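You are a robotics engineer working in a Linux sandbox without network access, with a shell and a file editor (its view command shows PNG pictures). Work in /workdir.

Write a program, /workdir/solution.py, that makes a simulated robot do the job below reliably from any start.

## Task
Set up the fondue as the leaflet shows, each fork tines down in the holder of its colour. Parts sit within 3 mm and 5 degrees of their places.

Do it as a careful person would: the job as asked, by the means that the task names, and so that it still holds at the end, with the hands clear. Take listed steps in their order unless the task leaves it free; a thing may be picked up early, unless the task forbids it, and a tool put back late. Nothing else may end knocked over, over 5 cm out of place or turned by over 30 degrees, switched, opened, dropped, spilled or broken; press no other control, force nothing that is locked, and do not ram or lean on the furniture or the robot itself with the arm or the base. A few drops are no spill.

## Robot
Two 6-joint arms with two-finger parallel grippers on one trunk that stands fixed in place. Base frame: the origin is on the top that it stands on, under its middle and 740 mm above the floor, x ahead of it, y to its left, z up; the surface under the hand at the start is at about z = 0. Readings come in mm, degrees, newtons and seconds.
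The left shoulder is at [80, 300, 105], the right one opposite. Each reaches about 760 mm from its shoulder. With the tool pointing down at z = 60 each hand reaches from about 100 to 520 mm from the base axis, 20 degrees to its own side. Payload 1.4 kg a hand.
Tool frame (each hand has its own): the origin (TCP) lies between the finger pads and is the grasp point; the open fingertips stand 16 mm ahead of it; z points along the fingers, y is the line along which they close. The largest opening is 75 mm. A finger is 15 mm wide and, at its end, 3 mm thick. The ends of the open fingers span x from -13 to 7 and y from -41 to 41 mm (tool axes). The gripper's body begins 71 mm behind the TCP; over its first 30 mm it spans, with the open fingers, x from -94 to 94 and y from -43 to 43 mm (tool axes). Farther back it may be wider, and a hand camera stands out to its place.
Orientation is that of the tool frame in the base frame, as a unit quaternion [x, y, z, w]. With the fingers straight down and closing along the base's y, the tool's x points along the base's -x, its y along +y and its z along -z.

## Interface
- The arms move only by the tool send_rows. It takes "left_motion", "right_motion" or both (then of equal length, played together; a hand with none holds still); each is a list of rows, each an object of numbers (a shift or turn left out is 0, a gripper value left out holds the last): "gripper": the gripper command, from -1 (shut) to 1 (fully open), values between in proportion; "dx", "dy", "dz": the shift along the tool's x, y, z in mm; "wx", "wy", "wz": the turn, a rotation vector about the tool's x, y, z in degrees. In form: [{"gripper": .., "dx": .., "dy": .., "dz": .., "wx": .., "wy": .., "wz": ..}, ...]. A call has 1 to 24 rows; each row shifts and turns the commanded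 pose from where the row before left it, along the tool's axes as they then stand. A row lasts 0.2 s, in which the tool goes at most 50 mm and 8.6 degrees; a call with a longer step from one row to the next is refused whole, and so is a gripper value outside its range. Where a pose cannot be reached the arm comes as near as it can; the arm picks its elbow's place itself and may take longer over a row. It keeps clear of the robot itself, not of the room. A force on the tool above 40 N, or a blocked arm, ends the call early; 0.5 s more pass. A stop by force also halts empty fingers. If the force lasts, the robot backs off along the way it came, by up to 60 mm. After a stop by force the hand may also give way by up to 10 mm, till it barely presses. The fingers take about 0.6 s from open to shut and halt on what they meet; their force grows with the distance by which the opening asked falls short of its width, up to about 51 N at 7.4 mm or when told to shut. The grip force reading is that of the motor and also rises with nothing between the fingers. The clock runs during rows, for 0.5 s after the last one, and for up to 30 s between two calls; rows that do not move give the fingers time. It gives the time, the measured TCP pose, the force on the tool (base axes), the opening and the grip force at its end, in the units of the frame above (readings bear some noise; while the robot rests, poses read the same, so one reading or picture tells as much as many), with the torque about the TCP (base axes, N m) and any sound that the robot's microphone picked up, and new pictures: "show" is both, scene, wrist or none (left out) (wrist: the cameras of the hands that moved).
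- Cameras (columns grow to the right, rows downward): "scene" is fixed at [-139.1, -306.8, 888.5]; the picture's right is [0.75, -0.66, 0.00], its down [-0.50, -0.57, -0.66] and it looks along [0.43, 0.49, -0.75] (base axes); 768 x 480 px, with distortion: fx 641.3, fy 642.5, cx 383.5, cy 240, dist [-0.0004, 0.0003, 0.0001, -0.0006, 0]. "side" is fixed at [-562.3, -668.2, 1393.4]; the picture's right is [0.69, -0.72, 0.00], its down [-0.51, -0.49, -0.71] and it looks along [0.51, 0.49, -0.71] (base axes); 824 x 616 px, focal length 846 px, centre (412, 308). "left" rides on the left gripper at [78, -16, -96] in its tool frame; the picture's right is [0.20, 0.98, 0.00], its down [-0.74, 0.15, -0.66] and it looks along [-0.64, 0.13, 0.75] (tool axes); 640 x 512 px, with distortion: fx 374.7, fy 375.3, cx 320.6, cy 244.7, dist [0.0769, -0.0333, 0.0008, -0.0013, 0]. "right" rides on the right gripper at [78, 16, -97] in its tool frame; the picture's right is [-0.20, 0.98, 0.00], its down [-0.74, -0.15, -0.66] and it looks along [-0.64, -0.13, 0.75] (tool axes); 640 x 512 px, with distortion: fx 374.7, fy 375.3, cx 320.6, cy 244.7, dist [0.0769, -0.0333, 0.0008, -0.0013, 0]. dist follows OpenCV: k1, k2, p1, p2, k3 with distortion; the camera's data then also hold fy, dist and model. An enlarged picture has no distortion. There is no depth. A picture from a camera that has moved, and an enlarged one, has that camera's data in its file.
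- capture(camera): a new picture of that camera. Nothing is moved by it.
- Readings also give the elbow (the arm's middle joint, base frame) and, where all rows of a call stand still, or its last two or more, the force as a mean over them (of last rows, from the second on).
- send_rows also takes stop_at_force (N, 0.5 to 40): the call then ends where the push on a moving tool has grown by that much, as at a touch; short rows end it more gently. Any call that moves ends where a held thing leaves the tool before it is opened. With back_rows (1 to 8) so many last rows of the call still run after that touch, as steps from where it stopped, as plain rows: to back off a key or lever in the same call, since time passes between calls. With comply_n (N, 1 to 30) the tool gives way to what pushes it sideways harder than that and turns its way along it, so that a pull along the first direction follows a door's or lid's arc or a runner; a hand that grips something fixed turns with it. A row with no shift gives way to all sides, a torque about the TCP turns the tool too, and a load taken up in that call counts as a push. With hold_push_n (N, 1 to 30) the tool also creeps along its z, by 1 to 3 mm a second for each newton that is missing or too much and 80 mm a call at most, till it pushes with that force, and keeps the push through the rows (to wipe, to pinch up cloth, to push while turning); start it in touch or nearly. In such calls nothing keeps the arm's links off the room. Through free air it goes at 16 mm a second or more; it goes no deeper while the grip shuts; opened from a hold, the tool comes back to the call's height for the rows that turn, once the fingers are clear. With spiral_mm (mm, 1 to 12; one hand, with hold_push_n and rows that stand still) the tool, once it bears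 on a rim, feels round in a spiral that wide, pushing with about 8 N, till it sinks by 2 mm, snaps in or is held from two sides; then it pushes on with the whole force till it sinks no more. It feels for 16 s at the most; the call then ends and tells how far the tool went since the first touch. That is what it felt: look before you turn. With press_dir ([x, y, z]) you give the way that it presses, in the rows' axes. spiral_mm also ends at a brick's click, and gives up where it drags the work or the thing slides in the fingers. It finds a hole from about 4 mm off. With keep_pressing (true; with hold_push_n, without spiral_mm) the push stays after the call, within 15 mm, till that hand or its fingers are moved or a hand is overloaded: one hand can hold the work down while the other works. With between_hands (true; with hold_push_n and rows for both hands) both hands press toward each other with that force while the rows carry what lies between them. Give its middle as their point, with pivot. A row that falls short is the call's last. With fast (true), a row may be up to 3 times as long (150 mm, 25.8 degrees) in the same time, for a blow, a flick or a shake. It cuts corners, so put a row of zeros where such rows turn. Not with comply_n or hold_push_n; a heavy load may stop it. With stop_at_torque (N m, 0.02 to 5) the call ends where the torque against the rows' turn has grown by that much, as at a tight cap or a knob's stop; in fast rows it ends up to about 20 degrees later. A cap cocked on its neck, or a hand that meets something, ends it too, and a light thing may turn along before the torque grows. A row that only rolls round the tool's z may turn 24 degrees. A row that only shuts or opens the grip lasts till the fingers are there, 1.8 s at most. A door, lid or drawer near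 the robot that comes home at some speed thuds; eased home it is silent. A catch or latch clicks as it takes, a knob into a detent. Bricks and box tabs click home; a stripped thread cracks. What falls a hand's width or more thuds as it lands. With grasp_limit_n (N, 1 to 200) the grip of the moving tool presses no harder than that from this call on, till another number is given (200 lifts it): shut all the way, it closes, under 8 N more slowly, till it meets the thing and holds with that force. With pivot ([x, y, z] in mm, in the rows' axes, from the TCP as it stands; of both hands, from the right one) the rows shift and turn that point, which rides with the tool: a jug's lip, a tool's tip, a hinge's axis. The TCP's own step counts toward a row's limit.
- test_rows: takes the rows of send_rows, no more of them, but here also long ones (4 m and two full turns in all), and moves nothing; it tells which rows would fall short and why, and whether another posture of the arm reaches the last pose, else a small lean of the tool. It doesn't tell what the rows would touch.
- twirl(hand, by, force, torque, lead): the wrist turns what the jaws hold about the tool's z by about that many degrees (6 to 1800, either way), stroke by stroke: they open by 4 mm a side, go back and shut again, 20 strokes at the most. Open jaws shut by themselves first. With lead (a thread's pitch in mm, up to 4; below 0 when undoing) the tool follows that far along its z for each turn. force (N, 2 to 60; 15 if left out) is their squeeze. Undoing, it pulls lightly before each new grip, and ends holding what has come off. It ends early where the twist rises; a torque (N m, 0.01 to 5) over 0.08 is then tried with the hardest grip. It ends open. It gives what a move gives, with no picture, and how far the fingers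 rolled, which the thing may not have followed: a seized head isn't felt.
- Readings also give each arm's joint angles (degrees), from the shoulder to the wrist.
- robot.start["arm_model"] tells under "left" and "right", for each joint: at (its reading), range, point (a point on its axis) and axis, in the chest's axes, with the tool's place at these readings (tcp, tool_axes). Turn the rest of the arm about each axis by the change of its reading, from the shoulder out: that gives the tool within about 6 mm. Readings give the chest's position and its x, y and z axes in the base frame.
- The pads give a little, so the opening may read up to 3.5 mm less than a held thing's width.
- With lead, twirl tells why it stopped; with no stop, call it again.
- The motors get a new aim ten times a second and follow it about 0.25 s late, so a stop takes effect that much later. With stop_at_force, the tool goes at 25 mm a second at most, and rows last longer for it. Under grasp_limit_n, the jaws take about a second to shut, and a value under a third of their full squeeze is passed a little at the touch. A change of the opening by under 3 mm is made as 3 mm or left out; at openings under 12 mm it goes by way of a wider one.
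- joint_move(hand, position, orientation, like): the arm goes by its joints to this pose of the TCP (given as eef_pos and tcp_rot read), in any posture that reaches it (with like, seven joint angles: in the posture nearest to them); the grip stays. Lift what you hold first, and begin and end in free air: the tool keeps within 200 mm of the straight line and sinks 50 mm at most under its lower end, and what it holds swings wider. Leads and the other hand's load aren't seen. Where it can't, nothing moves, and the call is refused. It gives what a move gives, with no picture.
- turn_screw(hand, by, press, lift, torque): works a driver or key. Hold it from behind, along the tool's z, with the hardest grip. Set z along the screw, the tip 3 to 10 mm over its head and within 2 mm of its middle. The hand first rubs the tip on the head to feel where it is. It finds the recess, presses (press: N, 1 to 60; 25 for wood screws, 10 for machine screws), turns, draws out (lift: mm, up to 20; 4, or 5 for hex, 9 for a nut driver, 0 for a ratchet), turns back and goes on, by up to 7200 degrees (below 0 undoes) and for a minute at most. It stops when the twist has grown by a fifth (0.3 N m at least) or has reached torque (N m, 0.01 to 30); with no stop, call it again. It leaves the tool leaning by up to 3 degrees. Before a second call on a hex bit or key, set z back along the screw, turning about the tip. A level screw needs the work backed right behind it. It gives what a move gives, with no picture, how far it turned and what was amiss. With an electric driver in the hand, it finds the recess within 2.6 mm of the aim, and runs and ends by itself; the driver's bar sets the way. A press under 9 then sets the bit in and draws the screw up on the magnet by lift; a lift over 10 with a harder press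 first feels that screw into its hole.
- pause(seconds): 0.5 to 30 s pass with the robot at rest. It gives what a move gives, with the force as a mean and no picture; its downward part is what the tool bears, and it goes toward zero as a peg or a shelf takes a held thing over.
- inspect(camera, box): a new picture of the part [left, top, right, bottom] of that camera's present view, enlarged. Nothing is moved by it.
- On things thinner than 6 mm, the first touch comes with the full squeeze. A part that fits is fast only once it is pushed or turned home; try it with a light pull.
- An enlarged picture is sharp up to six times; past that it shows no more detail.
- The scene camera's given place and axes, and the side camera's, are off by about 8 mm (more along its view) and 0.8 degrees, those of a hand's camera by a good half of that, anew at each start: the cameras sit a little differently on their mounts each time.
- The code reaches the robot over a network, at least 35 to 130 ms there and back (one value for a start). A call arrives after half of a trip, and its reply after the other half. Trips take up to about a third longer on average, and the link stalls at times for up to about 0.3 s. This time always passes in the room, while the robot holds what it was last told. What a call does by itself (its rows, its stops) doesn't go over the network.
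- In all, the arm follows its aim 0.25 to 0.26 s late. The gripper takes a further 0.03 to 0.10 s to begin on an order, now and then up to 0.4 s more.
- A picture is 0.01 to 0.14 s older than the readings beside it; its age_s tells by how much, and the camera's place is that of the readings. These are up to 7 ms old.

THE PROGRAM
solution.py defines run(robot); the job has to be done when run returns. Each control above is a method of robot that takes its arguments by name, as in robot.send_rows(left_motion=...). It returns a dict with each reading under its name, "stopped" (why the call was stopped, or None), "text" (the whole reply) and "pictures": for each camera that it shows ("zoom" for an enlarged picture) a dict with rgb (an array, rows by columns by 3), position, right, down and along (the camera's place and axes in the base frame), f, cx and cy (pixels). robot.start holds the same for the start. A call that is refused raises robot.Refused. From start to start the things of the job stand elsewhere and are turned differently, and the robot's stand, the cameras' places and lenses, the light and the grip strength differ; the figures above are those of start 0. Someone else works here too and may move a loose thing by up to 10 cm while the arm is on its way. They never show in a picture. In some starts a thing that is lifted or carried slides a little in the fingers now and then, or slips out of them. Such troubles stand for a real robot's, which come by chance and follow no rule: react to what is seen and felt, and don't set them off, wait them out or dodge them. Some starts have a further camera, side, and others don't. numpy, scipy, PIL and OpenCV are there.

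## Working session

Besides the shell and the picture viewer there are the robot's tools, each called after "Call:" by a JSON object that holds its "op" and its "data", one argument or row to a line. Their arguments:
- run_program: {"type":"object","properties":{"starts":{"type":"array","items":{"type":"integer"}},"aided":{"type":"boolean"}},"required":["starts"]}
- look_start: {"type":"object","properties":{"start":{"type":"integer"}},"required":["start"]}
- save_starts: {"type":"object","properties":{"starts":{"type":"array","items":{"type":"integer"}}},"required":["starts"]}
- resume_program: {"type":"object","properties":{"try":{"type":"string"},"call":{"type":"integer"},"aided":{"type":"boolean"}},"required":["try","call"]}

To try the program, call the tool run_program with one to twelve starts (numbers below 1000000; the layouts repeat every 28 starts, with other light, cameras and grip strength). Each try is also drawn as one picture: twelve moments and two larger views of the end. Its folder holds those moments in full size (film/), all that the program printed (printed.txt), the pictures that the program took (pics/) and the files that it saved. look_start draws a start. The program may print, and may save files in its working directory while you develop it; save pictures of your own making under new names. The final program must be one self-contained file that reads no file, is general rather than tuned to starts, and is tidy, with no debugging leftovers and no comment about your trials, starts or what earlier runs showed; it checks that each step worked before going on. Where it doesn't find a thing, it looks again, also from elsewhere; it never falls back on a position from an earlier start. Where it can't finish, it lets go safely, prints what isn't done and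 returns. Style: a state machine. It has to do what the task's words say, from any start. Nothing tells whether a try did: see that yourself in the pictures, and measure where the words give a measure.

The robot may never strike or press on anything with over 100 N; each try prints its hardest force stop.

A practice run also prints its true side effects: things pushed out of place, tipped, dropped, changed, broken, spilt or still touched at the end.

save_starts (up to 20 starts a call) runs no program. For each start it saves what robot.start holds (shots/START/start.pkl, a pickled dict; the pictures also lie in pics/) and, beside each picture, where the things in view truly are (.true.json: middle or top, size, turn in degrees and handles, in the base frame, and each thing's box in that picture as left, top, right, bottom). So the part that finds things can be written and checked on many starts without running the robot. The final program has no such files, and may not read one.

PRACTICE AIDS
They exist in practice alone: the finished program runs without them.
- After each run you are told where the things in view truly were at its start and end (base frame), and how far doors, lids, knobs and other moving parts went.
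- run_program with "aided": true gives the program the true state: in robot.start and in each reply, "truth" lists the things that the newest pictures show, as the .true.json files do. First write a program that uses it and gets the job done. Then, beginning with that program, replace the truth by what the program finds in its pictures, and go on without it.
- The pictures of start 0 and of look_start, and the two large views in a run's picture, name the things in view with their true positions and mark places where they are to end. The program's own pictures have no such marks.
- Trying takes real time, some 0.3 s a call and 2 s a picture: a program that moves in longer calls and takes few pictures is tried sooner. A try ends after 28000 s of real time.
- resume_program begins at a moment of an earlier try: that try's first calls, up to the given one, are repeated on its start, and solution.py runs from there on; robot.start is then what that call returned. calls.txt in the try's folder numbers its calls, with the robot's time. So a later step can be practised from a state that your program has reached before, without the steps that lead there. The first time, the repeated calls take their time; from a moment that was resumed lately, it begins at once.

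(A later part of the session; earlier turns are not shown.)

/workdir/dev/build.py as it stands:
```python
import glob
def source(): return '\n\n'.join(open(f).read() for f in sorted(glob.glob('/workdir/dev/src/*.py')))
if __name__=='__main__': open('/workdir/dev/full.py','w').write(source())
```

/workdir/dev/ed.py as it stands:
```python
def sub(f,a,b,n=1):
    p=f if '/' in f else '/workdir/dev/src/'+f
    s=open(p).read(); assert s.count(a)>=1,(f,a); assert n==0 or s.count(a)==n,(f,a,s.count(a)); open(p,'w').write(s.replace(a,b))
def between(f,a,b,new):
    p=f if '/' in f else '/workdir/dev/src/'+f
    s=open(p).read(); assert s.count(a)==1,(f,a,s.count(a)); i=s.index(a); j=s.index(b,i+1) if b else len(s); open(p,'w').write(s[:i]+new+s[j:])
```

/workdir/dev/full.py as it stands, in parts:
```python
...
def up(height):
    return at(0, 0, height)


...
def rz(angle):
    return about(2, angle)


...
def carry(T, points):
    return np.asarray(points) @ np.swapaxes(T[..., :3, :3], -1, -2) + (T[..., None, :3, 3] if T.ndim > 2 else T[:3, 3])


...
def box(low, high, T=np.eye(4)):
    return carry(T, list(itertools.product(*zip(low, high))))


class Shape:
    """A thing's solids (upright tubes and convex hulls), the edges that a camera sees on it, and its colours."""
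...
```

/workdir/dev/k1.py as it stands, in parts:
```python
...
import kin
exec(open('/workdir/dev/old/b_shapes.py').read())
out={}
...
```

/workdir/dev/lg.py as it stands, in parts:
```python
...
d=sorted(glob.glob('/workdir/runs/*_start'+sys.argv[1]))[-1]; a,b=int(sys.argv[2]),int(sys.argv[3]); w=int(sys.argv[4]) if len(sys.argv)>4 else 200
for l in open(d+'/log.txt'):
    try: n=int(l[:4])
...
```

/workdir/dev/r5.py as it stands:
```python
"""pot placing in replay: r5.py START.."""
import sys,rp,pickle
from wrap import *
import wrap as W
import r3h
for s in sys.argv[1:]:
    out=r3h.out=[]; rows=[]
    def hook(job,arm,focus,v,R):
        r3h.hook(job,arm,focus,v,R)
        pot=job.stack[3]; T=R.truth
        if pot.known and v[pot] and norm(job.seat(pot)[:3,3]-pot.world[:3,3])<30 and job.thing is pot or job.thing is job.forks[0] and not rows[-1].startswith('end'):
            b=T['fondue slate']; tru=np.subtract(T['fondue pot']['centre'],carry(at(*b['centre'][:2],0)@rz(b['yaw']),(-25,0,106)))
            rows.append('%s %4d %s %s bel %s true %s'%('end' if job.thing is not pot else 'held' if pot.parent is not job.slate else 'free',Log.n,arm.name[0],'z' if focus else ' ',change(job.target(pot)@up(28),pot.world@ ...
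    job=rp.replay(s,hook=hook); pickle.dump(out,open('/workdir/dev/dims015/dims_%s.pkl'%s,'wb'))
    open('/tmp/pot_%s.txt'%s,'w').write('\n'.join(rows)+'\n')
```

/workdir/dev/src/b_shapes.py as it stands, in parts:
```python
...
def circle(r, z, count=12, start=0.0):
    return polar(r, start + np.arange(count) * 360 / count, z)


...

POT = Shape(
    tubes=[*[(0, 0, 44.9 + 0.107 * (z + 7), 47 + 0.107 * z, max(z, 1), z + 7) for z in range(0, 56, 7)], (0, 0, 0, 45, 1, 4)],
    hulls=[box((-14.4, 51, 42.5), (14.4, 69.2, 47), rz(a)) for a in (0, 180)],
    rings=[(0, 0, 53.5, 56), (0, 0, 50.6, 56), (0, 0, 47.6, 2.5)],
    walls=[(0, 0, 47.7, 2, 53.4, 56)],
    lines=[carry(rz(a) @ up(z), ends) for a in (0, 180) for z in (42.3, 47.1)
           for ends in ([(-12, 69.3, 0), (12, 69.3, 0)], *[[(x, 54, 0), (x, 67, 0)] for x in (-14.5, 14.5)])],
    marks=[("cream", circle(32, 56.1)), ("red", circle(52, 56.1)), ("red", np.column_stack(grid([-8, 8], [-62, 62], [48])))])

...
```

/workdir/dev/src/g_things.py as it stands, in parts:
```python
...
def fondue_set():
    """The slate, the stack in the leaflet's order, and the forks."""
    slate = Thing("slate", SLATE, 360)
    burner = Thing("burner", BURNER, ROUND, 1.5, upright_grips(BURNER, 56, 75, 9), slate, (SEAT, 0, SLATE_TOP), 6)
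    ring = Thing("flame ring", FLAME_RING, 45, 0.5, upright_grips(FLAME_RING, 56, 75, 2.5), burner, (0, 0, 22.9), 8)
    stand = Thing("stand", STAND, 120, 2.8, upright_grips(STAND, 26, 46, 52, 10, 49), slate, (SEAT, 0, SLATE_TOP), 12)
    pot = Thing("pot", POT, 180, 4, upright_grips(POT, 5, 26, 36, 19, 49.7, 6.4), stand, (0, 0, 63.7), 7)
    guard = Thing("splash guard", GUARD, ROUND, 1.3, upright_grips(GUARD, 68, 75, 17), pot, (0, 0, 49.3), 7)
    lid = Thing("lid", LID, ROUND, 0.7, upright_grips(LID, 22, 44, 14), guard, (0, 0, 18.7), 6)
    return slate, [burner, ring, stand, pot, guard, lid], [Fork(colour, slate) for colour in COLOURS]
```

```bash
cd /workdir/dev; ls /tmp/pot_*; sed -i 's/job.thing is job.forks\[0\] and not rows/job.thing is job.forks[0] and rows and not rows/' r5.py
export OMP_NUM_THREADS=1 OPENBLAS_NUM_THREADS=1
M=(); for s in 58 62 64 65 68 69 70 71 73 75 76 77; do [ -f /tmp/pot_$s.txt ] || M+=($s); done; echo ${M[@]}; printf '%s\n' "${M[@]}" | xargs -P2 -n1 python r5.py 2>&1 | tail; python r4.py pot ring; for s in 58 62 64 65 68 69 70 71 73 75 76 77; do echo == $s; (grep -v '^end' /tmp/pot_$s.txt | tail -7; grep '^end' /tmp/pot_$s.txt | tail -1); done
```

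```text
/tmp/pot_58.txt
/tmp/pot_62.txt
/tmp/pot_64.txt
/tmp/pot_65.txt
/tmp/pot_68.txt
/tmp/pot_69.txt
/tmp/pot_70.txt
/tmp/pot_71.txt
/tmp/pot_73.txt
/tmp/pot_75.txt
/tmp/pot_76.txt
77
pot 231 looks; seated 196 z err seated 0.00+-0.50 table -0.39+-0.33
  ring (53.5, 56) dr 0.22(0.03) dz -0.24(0.06) n 30865
  ring (50.6, 56) dr 0.19(0.03) dz -0.22(0.06) n 28328
  ring (47.6, 2.5) dr 0.18(0.04) dz -0.25(0.09) n 7805
  wall (47.7, 2, 53.4, 56) low 0.20(0.04) high 0.22(0.04) n 9994
  ears r, zlow, zhigh [ 0.   -0.48 -0.35] [0.05 0.08 0.07]
ring 74 looks; seated 32 z err seated -0.00+-0.40 table -0.25+-0.29
  ring (28, 0) dr 0.08(0.03) dz -0.18(0.05) n 4535
  ring (27.8, 10.8) dr 0.04(0.02) dz -0.16(0.02) n 8842
  ring (13.4, 10.8) dr -0.00(0.02) dz -0.16(0.03) n 4301
  wall (27.9, 0, 27.9, 9) low -0.02(0.09) high 0.15(0.07) n 893
== 58
free  235 r   bel [0.1 1.7 0.8] true [-0.3  1.9  0. ]
free  244 l   bel [-0.2  1.9  0.3] true [-0.3  1.9  0. ]
free  249 l   bel [-0.3  2.1  0.2] true [-0.3  1.9  0. ]
free  255 l   bel [-0.4  2.1  0.2] true [-0.3  1.9  0. ]
held  268 l   bel [ 2.1  0.4 13.6] true [ 2.7 -0.1 13. ]
held  275 l   bel [ 0.3 -0.6  0.5] true [ 0.7 -1.1  0. ]
free  280 l   bel [-0.1 -0.9  0.5] true [ 0.7 -1.1  0. ]
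end  435 r   bel [ 0.9 -1.1 -0.4] true [ 0.7 -1.1  0. ]
== 62
held  294 r z bel [ 0.6  2.4 28.7] true [ 1.   3.8 29. ]
held  299 r z bel [ 1.1 -0.9 13.9] true [ 2.  -0.2 14. ]
held  300 l   bel [ 1.1 -0.2 13.8] true [ 2.  -0.2 14. ]
held  308 r z bel [ 1.  -1.3  0.7] true [ 2.  -0.2  0. ]
held  309 l   bel [ 1.  -0.8  0.6] true [ 2.  -0.2  0. ]
free  314 r z bel [ 1.1 -1.8  0.5] true [ 2.  -0.2  0. ]
free  315 l   bel [ 1.2 -0.8  0.2] true [ 2.  -0.2  0. ]
end  458 l   bel [ 1.4 -0.4  0. ] true [ 2.  -0.2  0. ]
== 64
free  965 l   bel [ 2.3 -1.7 -0.9] true [ 2.8 -1.9  0. ]
free  969 l   bel [ 2.3 -1.6 -0.7] true [ 2.8 -1.9  0. ]
free  973 l   bel [ 2.3 -1.6 -0.6] true [ 2.8 -1.9  0. ]
held  981 l   bel [-3.  -1.3 29.1] true [-2.2 -1.9 29. ]
held  986 l   bel [ 0.9 -0.  14.1] true [ 1.8 -0.9 14. ]
held  994 l   bel [ 1.8 -0.4  0.3] true [ 1.8 -0.9  0. ]
free  999 l   bel [ 1.8 -0.4  0.4] true [ 2.8 -0.9  0. ]
end  621 r   bel [ 2.2 -2.3 -0.1] true [ 2.8 -2.9  0. ]
== 65
free  269 l   bel [2.2 0.6 0.2] true [2. 1. 0.]
free  274 l   bel [2.1 0.6 0.2] true [2. 1. 0.]
free  277 l   bel [2.1 0.7 0.2] true [2. 1. 0.]
held  291 l   bel [ 1.3  0.4 14.3] true [ 2.  1. 13.]
held  298 l   bel [ 1.4 -0.2 13.1] true [ 2.  0. 12.]
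held  306 l   bel [ 1.6 -0.   0.6] true [1. 0. 0.]
free  311 l   bel [ 0.9 -0.   0.5] true [1. 0. 0.]
end  500 r   bel [ 1.6 -0.3 -0. ] true [1. 0. 0.]
== 68
free  243 l   bel [ 1.5 -0.2 -0.1] true [1.7 0.1 0. ]
held  251 l   bel [-2.6 -3.8 27.4] true [-2.3 -3.9 27. ]
held  256 l   bel [ 0.8  0.1 13.7] true [ 1.7  0.1 14. ]
held  263 l   bel [ 1.2  0.  13.8] true [ 1.7  0.1 14. ]
held  270 l   bel [1.6 0.2 0.5] true [1.7 0.1 0. ]
free  275 l   bel [1.9 0.4 0.2] true [2.7 0.1 0. ]
free  279 l z bel [1.7 0.3 0.4] true [2.7 0.1 0. ]
end  572 r   bel [ 1.5  0.4 -0.2] true [1.7 0.1 0. ]
== 69
held  220 l   bel [ 0.8 -0.5 14.9] true [ 1.4 -1.  15. ]
held  228 l   bel [ 1.8 -0.1  0.7] true [ 2.4 -1.   0. ]
free  233 l   bel [ 1.7 -0.2  0.1] true [ 2.4 -1.   0. ]
end  495 r   bel [ 1.8 -0.4 -0. ] true [ 2.4 -1.   0. ]
== 70
held  224 l   bel [ 0.3 -0.1 14.2] true [ 0.  0. 14.]
held  231 r z bel [-0.2 -1.3 12.8] true [ 0. -1. 13.]
held  232 l   bel [-0.1 -0.9 12.8] true [ 0. -1. 13.]
held  238 r z bel [0.8 0.3 0. ] true [1. 1. 0.]
held  239 l   bel [0.8 0.5 0. ] true [1. 1. 0.]
free  244 r z bel [ 1.1 -0.3  0.2] true [1. 1. 0.]
free  245 l   bel [ 1.6  0.6 -0.3] true [1. 1. 0.]
end  436 l   bel [ 1.3  0.5 -0. ] true [1. 0. 0.]
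== 71
held  324 l   bel [ 0.2 -2.1 13.4] true [ 0. -2. 14.]
held  331 r z bel [ 0.4 -1.3 12. ] true [ 0.  0. 12.]
held  332 l   bel [ 0.6 -0.3 11.8] true [ 0.  0. 12.]
held  339 r z bel [ 0.4 -0.2  0.2] true [0. 1. 0.]
held  340 l   bel [0.6 0.4 0.1] true [0. 1. 0.]
free  345 r z bel [ 0.4 -0.8  0.3] true [0. 1. 0.]
free  346 l   bel [ 0.5 -0.1  0.1] true [0. 1. 0.]
end  506 r   bel [ 0.8  0.3 -0.3] true [0. 1. 0.]
== 73
held  383 r z bel [-2.1  0.7 28.4] true [-0.3  0.4 28. ]
held  388 r z bel [ 0.7 -1.  12.6] true [ 2.7 -0.6 12. ]
held  389 l   bel [ 0.7 -0.9 12.6] true [ 2.7 -0.6 12. ]
held  397 r z bel [1.8 1.2 0.9] true [3.7 1.4 0. ]
held  398 l   bel [1.9 1.4 0.8] true [3.7 1.4 0. ]
free  403 r z bel [1.7 1.  1. ] true [3.7 1.4 0. ]
free  404 l   bel [1.8 1.2 0.7] true [3.7 1.4 0. ]
end  586 r   bel [2.1 1.3 0.3] true [3.7 0.4 0. ]
== 75
held  254 l   bel [ 1.1 -1.3 12.6] true [ 1. -2. 12.]
held  262 l   bel [ 1.7 -0.1  0.6] true [ 2. -1.  0.]
free  267 l   bel [ 1.8 -0.2 -0.2] true [2. 0. 0.]
end  535 r   bel [ 2.1 -0.1  0. ] true [2. 0. 0.]
== 76
free  981 l   bel [1.6 1.6 0.2] true [2. 2. 0.]
free  987 l   bel [1.5 1.6 0.3] true [2. 2. 0.]
free  992 l   bel [1.5 1.7 0.3] true [2. 2. 0.]
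held 1003 l   bel [-2.6 -0.1 28.4] true [-2.  0. 28.]
held 1008 l   bel [ 0.7 -1.1 13.9] true [ 1. -1. 14.]
held 1016 l   bel [ 1.9 -0.2  0.2] true [2. 0. 0.]
free 1021 l   bel [2.  0.  0.4] true [2. 0. 0.]
end  606 r   bel [ 1.4  1.2 -0.1] true [2. 2. 0.]
== 77
```

```bash
cd /workdir/dev; cat > /tmp/e2.py <<'E'
import sys; sys.path.insert(0,'/workdir/dev')
from ed import *
f='b_shapes.py'
between(f,"POT = Shape(","    marks=[(\"cream\"","""POT = Shape(
    tubes=[*[(0, 0, 45.1 + 0.107 * (z + 7), 47.2 + 0.107 * z, max(z, 1), min(z + 7, 55.7)) for z in range(0, 56, 7)], (0, 0, 0, 45, 1, 4)],
    hulls=[box((-14.4, 51, 42), (14.4, 69.2, 46.6), rz(a)) for a in (0, 180)],
    rings=[(0, 0, 53.75, 55.7), (0, 0, 50.8, 55.7), (0, 0, 47.8, 2.2)],
    walls=[(0, 0, 47.9, 2, 53.65, 55.7)],
    lines=[carry(rz(a) @ up(z), ends) for a in (0, 180) for z in (41.8, 46.7)
           for ends in ([(-12, 69.3, 0), (12, 69.3, 0)], *[[(x, 54, 0), (x, 67, 0)] for x in (-14.5, 14.5)])],
""")
sub(f,"circle(52, 56.1)","circle(52.2, 56.1)")
f='g_things.py'
sub(f,"36, 19, 49.7, 6.4), stand, (0, 0, 63.7), 7)","36, 19, 49.9, 6.4), stand, (0, 0, 64), 7)")
sub(f,"pot, (0, 0, 49.3), 7)","pot, (0, 0, 49), 7)")
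E
python /tmp/e2.py; python build.py; cat lg.py; grep -n "STOPPED\|SETBACK\|SOUND" /workdir/runs/015_start*/log.txt | sed 's#/workdir/runs/015_start##; s#/log.txt##' | cut -c1-170 | awk -F: '{c[$1]++; if(c[$1]<9) print}'
```

```text
import sys,glob,re
# lg.py START from to  (newest run of that start)
d=sorted(glob.glob('/workdir/runs/*_start'+sys.argv[1]))[-1]; a,b=int(sys.argv[2]),int(sys.argv[3]); w=int(sys.argv[4]) if len(sys.argv)>4 else 200
for l in open(d+'/log.txt'):
    try: n=int(l[:4])
    except ValueError: print(l,end=''); continue
    if a<=n<=b and 'moved leaflet' not in l: print(re.sub(r'\[ ','[',re.sub(r' +',' ',l.strip()))[:w])
58:11:  42    71 SETBACK pick Setback the burner is not where it was
58:175: 235   326 SETBACK place Setback the pot does not sit right
62:174: 265   361 SETBACK place Setback the pot does not sit right
64:257: 335   428 SETBACK place Setback the splash guard does not sit right
64:293: 379   467 SETBACK place Setback the splash guard does not sit right
64:331: 425   509 SETBACK place Setback the splash guard does not sit right
64:366: 468   549 SETBACK place Setback the splash guard does not sit right
64:401: 511   590 SETBACK place Setback the splash guard does not sit right
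64:691: 875  1043 SETBACK review Setback the pot does not sit right
64:865:1059  1275 STOPPED left stopped in row 7 (left hand): the held thing left the tool; the commanded pose is now the measured one [1.0, -0.2, -0.4]
64:866:1059  1275 SETBACK pick Stopped stopped in row 7 (left hand): the held thing left the tool; the commanded pose is now the measured one
65:161: 262   390 SETBACK place Setback the pot does not sit right
65:267: 398   550 SETBACK place Setback the splash guard does not sit right
65:432: 611   798 SETBACK place Setback the yellow fork does not go down
65:458: 645   840 SETBACK place Setback the yellow fork does not go down
65:484: 679   880 SETBACK place Setback the yellow fork does not go down
65:507: 707   916 SETBACK place Setback the yellow fork does not go down
65:685: 942  1228 SETBACK place Setback the white fork is not in its seat
68:155: 226   308 SETBACK place Setback the pot does not sit right
68:263: 366   488 SETBACK place Setback the splash guard does not sit right
68:308: 423   544 SETBACK place Setback the splash guard does not sit right
68:347: 470   592 SETBACK place Setback the splash guard does not sit right
69:267: 312   467 SETBACK place Setback the splash guard does not sit right
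69:339: 352   509 SETBACK place Setback the splash guard does not sit right
69:427: 401   560 SETBACK place Setback the splash guard does not sit right
69:653: 605   824 SETBACK place Setback the yellow fork does not go down
69:682: 639   870 SETBACK place Setback the yellow fork does not go down
69:705: 667   908 SETBACK place Setback the yellow fork does not go down
69:727: 694   944 SETBACK place Setback the yellow fork does not go down
69:750: 719   980 SETBACK place Setback the yellow fork does not go down
70:280: 335   466 SETBACK place Setback the splash guard does not sit right
71:160: 238   321 SETBACK place Setback the pot does not sit right
71:198: 286   373 SETBACK place Setback the pot does not sit right
71:546: 739   939 SETBACK place Setback the white fork does not go down
73:47:  92   156 SETBACK pick Setback the flame ring is not where it was
73:200: 290   396 SETBACK place Setback the pot does not sit right
73:252: 355   466 SETBACK place Setback the pot does not sit right
73:312: 430   570 STOPPED right stopped in row 15 (right hand): the held thing left the tool; the commanded pose is now the measured one [1.1, -0.7, -0.1]
73:313: 430   570 SETBACK set_down Stopped stopped in row 15 (right hand): the held thing left the tool; the commanded pose is now the measured one
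73:356: 487   636 SETBACK place Setback the splash guard does not sit right
73:516: 698   902 SETBACK place Setback the yellow fork does not go down
73:544: 735   945 SETBACK place Setback the yellow fork does not go down
75:283: 357   535 SETBACK place Setback the splash guard does not sit right
75:359: 399   577 SETBACK place Setback the splash guard does not sit right
75:427: 437   619 SETBACK place Setback the splash guard does not sit right
76:291: 373   570 SETBACK place Setback the splash guard does not sit right
76:363: 413   611 SETBACK place Setback the splash guard does not sit right
76:441: 456   653 SETBACK place Setback the splash guard does not sit right
76:527: 504   698 SETBACK place Setback the splash guard does not sit right
76:704: 669   906 SETBACK pick Setback the yellow fork is not where it was
76:789: 781  1059 SETBACK place Setback the green fork is not in its seat
76:882: 888  1217 SETBACK review Setback the pot does not sit right
76:1159:1095  1480 STOPPED left stopped in row 8 (left hand): the held thing left the tool; the commanded pose is now the measured one [0.5, 0.4, -0.2]
77:172: 225   323 STOPPED right stopped in row 6 (right hand): the held thing left the tool; the commanded pose is now the measured one [-6.7, -6.5, -5.0]
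77:173: 225   323 SETBACK place Stopped stopped in row 6 (right hand): the held thing left the tool; the commanded pose is now the measured one
77:233: 297   419 SETBACK place Setback the pot does not sit right
77:340: 436   597 SETBACK place Setback the splash guard does not sit right
77:375: 479   639 SETBACK place Setback the splash guard does not sit right
77:525: 673   878 SETBACK place Setback the yellow fork does not go down
77:542: 694   906 SETBACK place Setback the yellow fork does not go down
77:576: 738   952 SETBACK place Setback the yellow fork does not go down
```

```bash
cd /workdir/dev; python lg.py 64 1040 1085 190; echo; python lg.py 73 415 450 190; echo; python lg.py 77 215 245 190; echo; python lg.py 76 1090 1105 190; grep -n "STOPPED\|SETBACK" /workdir/runs/015_start76/log.txt | tail -4 | cut -c1-150
```

```text
1042 1254 look l gap 74.9 slate 31/0.87; splas 399/0.93 [0. 0. -1.3 0.1 0.7 0. ]; err [2.8 1.2 0.6] tilt 0.1/0; serr [3. 0.8 0.5]; vg 0.41
1042 1254 MISFIT splash guard 0.82 [2.1 -0.1 -0.4 0.1 0.2 -119.6] abs [0.2 2.8 -0.1] TRUE [0.7 2.9 -0.1] tilt 0
1042 1254 MISFIT splash guard 0.82 [2.1 -0.1 -0.4 0.1 0.2 -119.6] abs [0.2 2.8 -0.1] TRUE [0.7 2.9 -0.1] tilt 0
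1042 1254 PICK lid
1042 1254 grasp left lid top tilt 40 at [453.2 306.2 30.6] q [9.7 15.5 114.9 24.6 31.4 47. ]
1046 1261 look l gap 44.1 !slate 13/1.00; lid 165/0.93 [0.1 0.7 -0.5 0.1 -0. -0.4]; err [3.1 0.5 -1.1] tilt 0.0/0
1047 1263 app l z 41 err [5. -2.4 0.2 -0.7 -0.8 -0.6] trim [3.5 -1.6 0.1 -0.4 -0.4 -0.3] F [-0.8 -0.6 1.8]
1048 1264 app l z 41 err [1.1 -2.1 1. -0.4 -0.6 -0.5] trim [4.2 -3. 0.7 -0.6 -0.7 -0.5] F [-7. -1.3 -0.3]
1049 1264 app l z 41 err [0.1 0.3 0.4 -0.2 -0.5 -0.1] trim [4.3 -2.7 1. -0.7 -0.9 -0.6] F [-2. -0.7 1. ]
1051 1265 look l gap 44.1 !slate 14/1.00; lid 178/0.91 [0.1 -0. -0. 0. -0. 0. ]; err [3.1 0.5 -1.2] tilt 0.1/0
1052 1267 app l z 24 err [0.4 0.7 -1.1 -0.2 -0.3 0. ] trim [4.5 -2.5 -0.1 -0.6 -0.9 -0.5] F [-0.4 0. 1.9]
1053 1268 app l z 24 err [-0.3 1.7 -0.8 0.1 0.1 0.2] trim [4.3 -1.3 -0.6 -0.6 -0.8 -0.4] F [-0.5 -0.3 3.2]
1054 1268 app l z 24 err [-1. -0.4 -0.2 0.4 0.2 -0. ] trim [3.6 -1.6 -0.8 -0.4 -0.7 -0.4] F [-3.6 -1.8 0.2]
1056 1269 look l gap 44.1 !slate 19/1.00; lid 191/0.84 [0.2 0.5 -0.1 0. -0. -0.3]; err [3.1 0.5 -1.2] tilt 0.1/0
1057 1270 app l z 21 err [-0.5 -0.1 -0.6 0.4 0. 0.2] trim [3.9 -1.4 -1. -0.4 -0.8 -0.3] F [0.5 0.6 2.3]
1058 1272 grasped True gap 20.7
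1059 1275 STOPPED left stopped in row 7 (left hand): the held thing left the tool; the commanded pose is now the measured one [1.0, -0.2, -0.4]
1059 1275 SETBACK pick Stopped stopped in row 7 (left hand): the held thing left the tool; the commanded pose is now the measured one
1059 1275 RECOVER lid
1065 1285 look l gap 0.0 slate 90/0.84; lid 71/1.00 found; err [3.7 1.5 -3. ] tilt 0.8/0; serr [3. 0.8 0.6]
1065 1285 PICK lid
1065 1285 grasp left lid top tilt 40 at [456.2 303.4 28.7] q [9.4 16.8 113.8 25.1 31.8 46.7]
1070 1298 look l gap 44.1 lid 168/0.95 [0.4 -0.1 1.7 0.5 -0.6 -0.2]; err [3.5 1.2 -1.7] tilt 0.1/0
1071 1299 app l z 40 err [1.4 -1.7 -1.2 -0.3 -0.4 0.2] trim [0.9 -1.2 -0.9 -0.2 -0.2 0.1] F [-0.4 0.9 2.6]
1072 1300 app l z 40 err [-0.4 -0.6 -0.3 -0.3 0.2 0.3] trim [0.6 -1.6 -1.1 -0.3 -0.1 0.2] F [0.4 1.1 3. ]
1074 1301 look l gap 44.1 !slate 9/1.00; lid 177/0.89 [-0.1 -0.8 0.2 -0. -0.1 0.7]; err [3.5 0.9 -1.5] tilt 0.0/0
1075 1302 app l z 24 err [0.1 -0.3 -0.4 -0.2 0. 0.4] trim [1. -1.4 -1.1 -0.3 -0.2 0.3] F [0.2 0.8 2.7]
1077 1303 look l gap 44.1 !slate 16/0.94; lid 186/0.84 [0.2 -0.1 0.4 -0. -0.1 0.1]; err [3.5 0.9 -1.4] tilt 0.1/0
1078 1304 app l z 21 err [-0.1 0.1 -0.7 -0.2 0.1 0.2] trim [0.8 -1.1 -1.4 -0.2 -0.1 0.2] F [-1.8 0.8 2.2]
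1079 1306 grasped True gap 20.7
1082 1309 look l gap 20.7 lid 165/0.80 [0.8 -0.5 0.1 0. -0. 0.1]; err [3. 1.3 -0.9] tilt 0.5/0
1082 1309 PLACE lid
1082 1309 put left lid at [292.4 247.4 146.3] q [-16.8 -34.6 123.7 52.3 -7.8 -9.2]

415 537 look r gap 74.5 splas 425/0.88 [-0.4 0.1 1.2 -0.1 -0.2 1.3]; err [9.1 -14.5 0.2] tilt 0.1/0
416 538 app r z 27 err [1. 1.4 -0.7 0. -0.3 -0.1] trim [3.4 -3.8 5.1 -0.8 -0.7 0.4] F [9.8 4.2 -0.6]
417 539 app r z 27 err [0.3 0.3 -0.7 0.1 -0.1 -0.3] trim [3.7 -3.6 4.7 -0.8 -0.7 0.3] F [0.5 -0.9 -1.5]
419 540 look r gap 74.5 splas 427/0.92 [-0.3 1.6 0.1 0. -0.1 -0.9]; err [9.3 -14.1 0.2] tilt 0.1/0
420 541 app r z 24 err [-0.1 -0.6 -3.5 0.1 -0. -0.4] trim [3.3 -4.2 2.7 -0.8 -0.7 0.2] F [-3.6 -2.4 -0.3]
421 542 app r z 24 err [-1.1 -0.9 -2.3 0. 0.3 -0.4] trim [2.6 -4.8 1.1 -0.8 -0.6 0. ] F [1.7 1.2 1. ]
422 543 app r z 24 err [0.2 -0.2 0.4 0.2 0.1 -0.4] trim [2.8 -5. 1.4 -0.7 -0.6 -0.2] F [2.7 1. 2. ]
423 544 moved splash guard [515.0, -182.0, 12.0] -> [517.0, -183.0, 12.0] tilt 0 yaw -88.0
423 544 grasped True gap 66.9
426 548 look r gap 66.9 splas 403/0.85 [1.3 -0.9 0. -0.1 0. 0.1]; err [9. -13.1 1. ] tilt 0.5/0
426 548 SET_DOWN splash guard
426 548 put right splash guard at [220. 160. 0.] q [68.5 31.9 87.9 32. -11.5 -18.6]
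430 570 STOPPED right stopped in row 15 (right hand): the held thing left the tool; the commanded pose is now the measured one [1.1, -0.7, -0.1]
430 570 SETBACK set_down Stopped stopped in row 15 (right hand): the held thing left the tool; the commanded pose is now the measured one
430 570 RECOVER splash guard
435 576 look r gap 0.0 slate 126/0.94; splas 204/0.95 found; !green 49/0.59; err [16.5 -4.7 -0. ] tilt 0.0/0; serr [18.3 -9.4 0.6]
435 576 PICK splash guard
436 582 grasp left splash guard top tilt 30 at [240.7 162.2 34.3] q [-28.9 -18.8 143.6 34. 21.2 41.9]
440 588 look l gap 74.8 slate 183/0.86; splas 348/0.88 [-0. -0.3 1.1 -0. -0. 1.1]; !white 29/0.48; err [16.1 -4.8 0.3] tilt 0.0/0; serr [18.2 -9.4 0.6]
441 590 app l z 36 err [-2.6 -0.2 -0.9 -0.5 0.1 -0.9] trim [-1.8 -0.1 -0.7 -0.3 0. -0.4] F [0.5 -0.2 2.7]
442 591 app l z 36 err [-0.3 -0.1 0.3 -0.1 0.1 -0.7] trim [-1.9 -0.1 -0.5 -0.3 0.1 -0.8] F [2.9 -1.5 1.7]
444 592 look l gap 74.8 slate 146/0.88; splas 396/0.89 [0.3 -0.3 0.4 0. -0.1 2.4]; err [16. -4.7 0.3] tilt 0.0/0; serr [18.1 -9.3 0.5]
445 593 app l z 27 err [-0.9 1. -0.5 -0. 0.1 -0.6] trim [-2.4 0.6 -1.1 -0.3 0.1 -0.7] F [1.1 0.3 2.6]
446 594 app l z 27 err [-0.9 0.9 1.2 -0. 0.3 -0. ] trim [-3. 1.2 -0.2 -0.3 0.3 -0.7] F [-0.4 -2.4 2.6]
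447 595 app l z 27 err [-1.1 1. 0.9 0.2 0.3 -0.1] trim [-3.7 1.9 0.4 -0.2 0.4 -0.8] F [-1.2 -0.7 -0.4]
448 596 app l z 27 err [-1.9 1. -0.4 0.2 0.3 -0.2] trim [-5.1 2.6 0.1 -0.1 0.5 -0.9] F [-3.8 -0.7 -2.6]
450 597 look l gap 74.8 slate 126/0.85; splas 435/0.90 [0.1 -0.4 0.3 0. -0. 0.8]; err [15.9 -4.7 0.3] tilt 0.1/0; serr [18. -9.3 0.5]

215 309 app r z 47 err [0.4 0.7 -2.4 0.2 0. 0.1] trim [-0.5 4.1 4.8 0.6 -0.3 0.1] F [7.3 6.8 0.7]
216 310 app r z 47 err [0.3 0.6 -0.5 0.1 0.1 0.1] trim [-0.3 4.5 4.4 0.6 -0.2 0.2] F [6.9 6.3 1.4]
218 311 look r gap 26.0 pot 261/0.90 [-0.3 -0. 0.3 0. -0. -0.1]; err [-2.3 2.7 -0.3] tilt 0.2/0
219 312 app r z 44 err [0.1 -0. -1.7 0.1 0.1 0.1] trim [-0.4 4.1 3.6 0.6 -0.2 0.2] F [5.7 4.3 1.3]
220 312 app r z 44 err [-0.7 -0.4 -0.1 0. 0.3 0.1] trim [-0.9 3.8 3.5 0.6 -0.1 0.3] F [3.9 2.5 0.9]
221 314 grasped True gap 4.8
224 318 look r gap 4.8 pot 147/0.82 [-0.6 1.1 0.8 0.2 -0.3 0.1]; err [-2.4 3.5 0.1] tilt 1.1/1
224 318 PLACE pot
224 318 put right pot at [344.7 197.4 78.1] q [51.2 38.3 64.6 28.7 -16.4 -4.6]
225 323 moved blue fondue fork [458.0, -11.0, 15.0] -> [456.0, -9.0, 15.0] tilt 87 yaw 7.0
225 323 moved green fondue fork [493.0, -7.0, 15.0] -> [492.0, -3.0, 15.0] tilt 87 yaw 4.0
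225 323 moved splash guard [541.0, -186.0, 12.0] -> [536.0, -203.0, 12.0] tilt 0 yaw -93.0
225 323 moved fork rest [441.0, -19.0, 6.0] -> [439.0, -17.0, 6.0] tilt 0 yaw -82.0
225 323 STOPPED right stopped in row 6 (right hand): the held thing left the tool; the commanded pose is now the measured one [-6.7, -6.5, -5.0]
225 323 SETBACK place Stopped stopped in row 6 (right hand): the held thing left the tool; the commanded pose is now the measured one
225 323 RECOVER pot
233 338 look l gap 9.2 slate 65/0.97; !pot 80/0.12 MISSING; err [61.4 54.8 -2. ] tilt 0.0/3; serr [-1.1 0.4 0.3]
236 344 look l gap 9.2 slate 43/0.93; pot 135/0.84 found; !splas 165/0.29 MISSING; err [-1.9 0.3 -1.9] tilt 0.0/3; serr [-1. 0.4 0.3]
236 344 PICK pot
236 344 grasp left pot top tilt 50 at [507.3 -128. 51.6] q [-43.6 48.8 66.2 16. 4.5 10.7]
241 355 look l gap 26.3 pot 217/0.80 [1.4 -0.2 -3.3 1.2 0.9 0.5]; splas 191/0.85 found; err [5.8 2.9 -1.9] tilt 0.5/3
242 357 app l z 69 err [2.5 -2. 5.8 -0.1 -1.2 -0.4] trim [1.7 -1.4 4. -0. -0.6 -0.2] F [-9.5 8.3 -1. ]
243 357 app l z 69 err [-1.5 1.2 -1.1 0.5 -0.3 -0.3] trim [0.6 -0.5 3.2 0.2 -0.7 -0.4] F [-8.8 8.9 -2. ]
244 358 app l z 69 err [0. -0.3 3. -0.2 -0.4 -0. ] trim [0.6 -0.7 5.3 0.1 -0.9 -0.4] F [6.5 -5.7 2. ]
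245 359 app l z 69 err [0.1 -0.6 3.4 -0.3 -0.4 0.1] trim [0.7 -1.1 7.6 -0.1 -1.1 -0.3] F [-1.9 1.7 -2.8]

1090 1473 app l z 21 err [0.9 -0.2 1.9 -0.1 0.2 0.2] trim [3.2 -2. 3.7 -0.7 -0.7 0.3] F [-0.8 0.6 -2.7]
1091 1474 grasped True gap 20.9
1094 1477 look l gap 20.9 lid 164/0.88 [0.3 -0.6 0.4 -0.1 -0.5 0.2]; err [-9.3 -3.9 -0.1] tilt 1.0/1
1094 1477 PLACE lid
1094 1477 put left lid at [399. 243.1 146. ] q [-7.4 -10.8 110.1 42.2 6. 6.9]
1095 1480 STOPPED left stopped in row 8 (left hand): the held thing left the tool; the commanded pose is now the measured one [0.5, 0.4, -0.2]
1095 1480 SETBACK place Stopped stopped in row 8 (left hand): the held thing left the tool; the commanded pose is now the measured one
1095 1480 RECOVER lid
1101 1492 look l gap 0.0 slate 41/0.93; lid 70/1.00 found; err [-8.7 -4.3 -0.9] tilt 0.0/0; serr [-0.3 -8.7 0.3]
1101 1492 PICK lid
1101 1492 grasp left lid top tilt 30 at [221.2 -93.4 31.3] q [-63.3 23.8 99.6 33.7 20.3 37.1]
1159:1095  1480 STOPPED left stopped in row 8 (left hand): the held thing left the tool; the commanded pose is now the measured one [0.5, 0.4, -0.2]
1160:1095  1480 SETBACK place Stopped stopped in row 8 (left hand): the held thing left the tool; the commanded pose is now the measured one
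1174:1117  1516 STOPPED left stopped in row 7 (left hand): the held thing left the tool; the commanded pose is now the measured one [1.6, -2.6, -0.7]
1175:1117  1516 SETBACK pick Stopped stopped in row 7 (left hand): the held thing left the tool; the commanded pose is now the measured one
```

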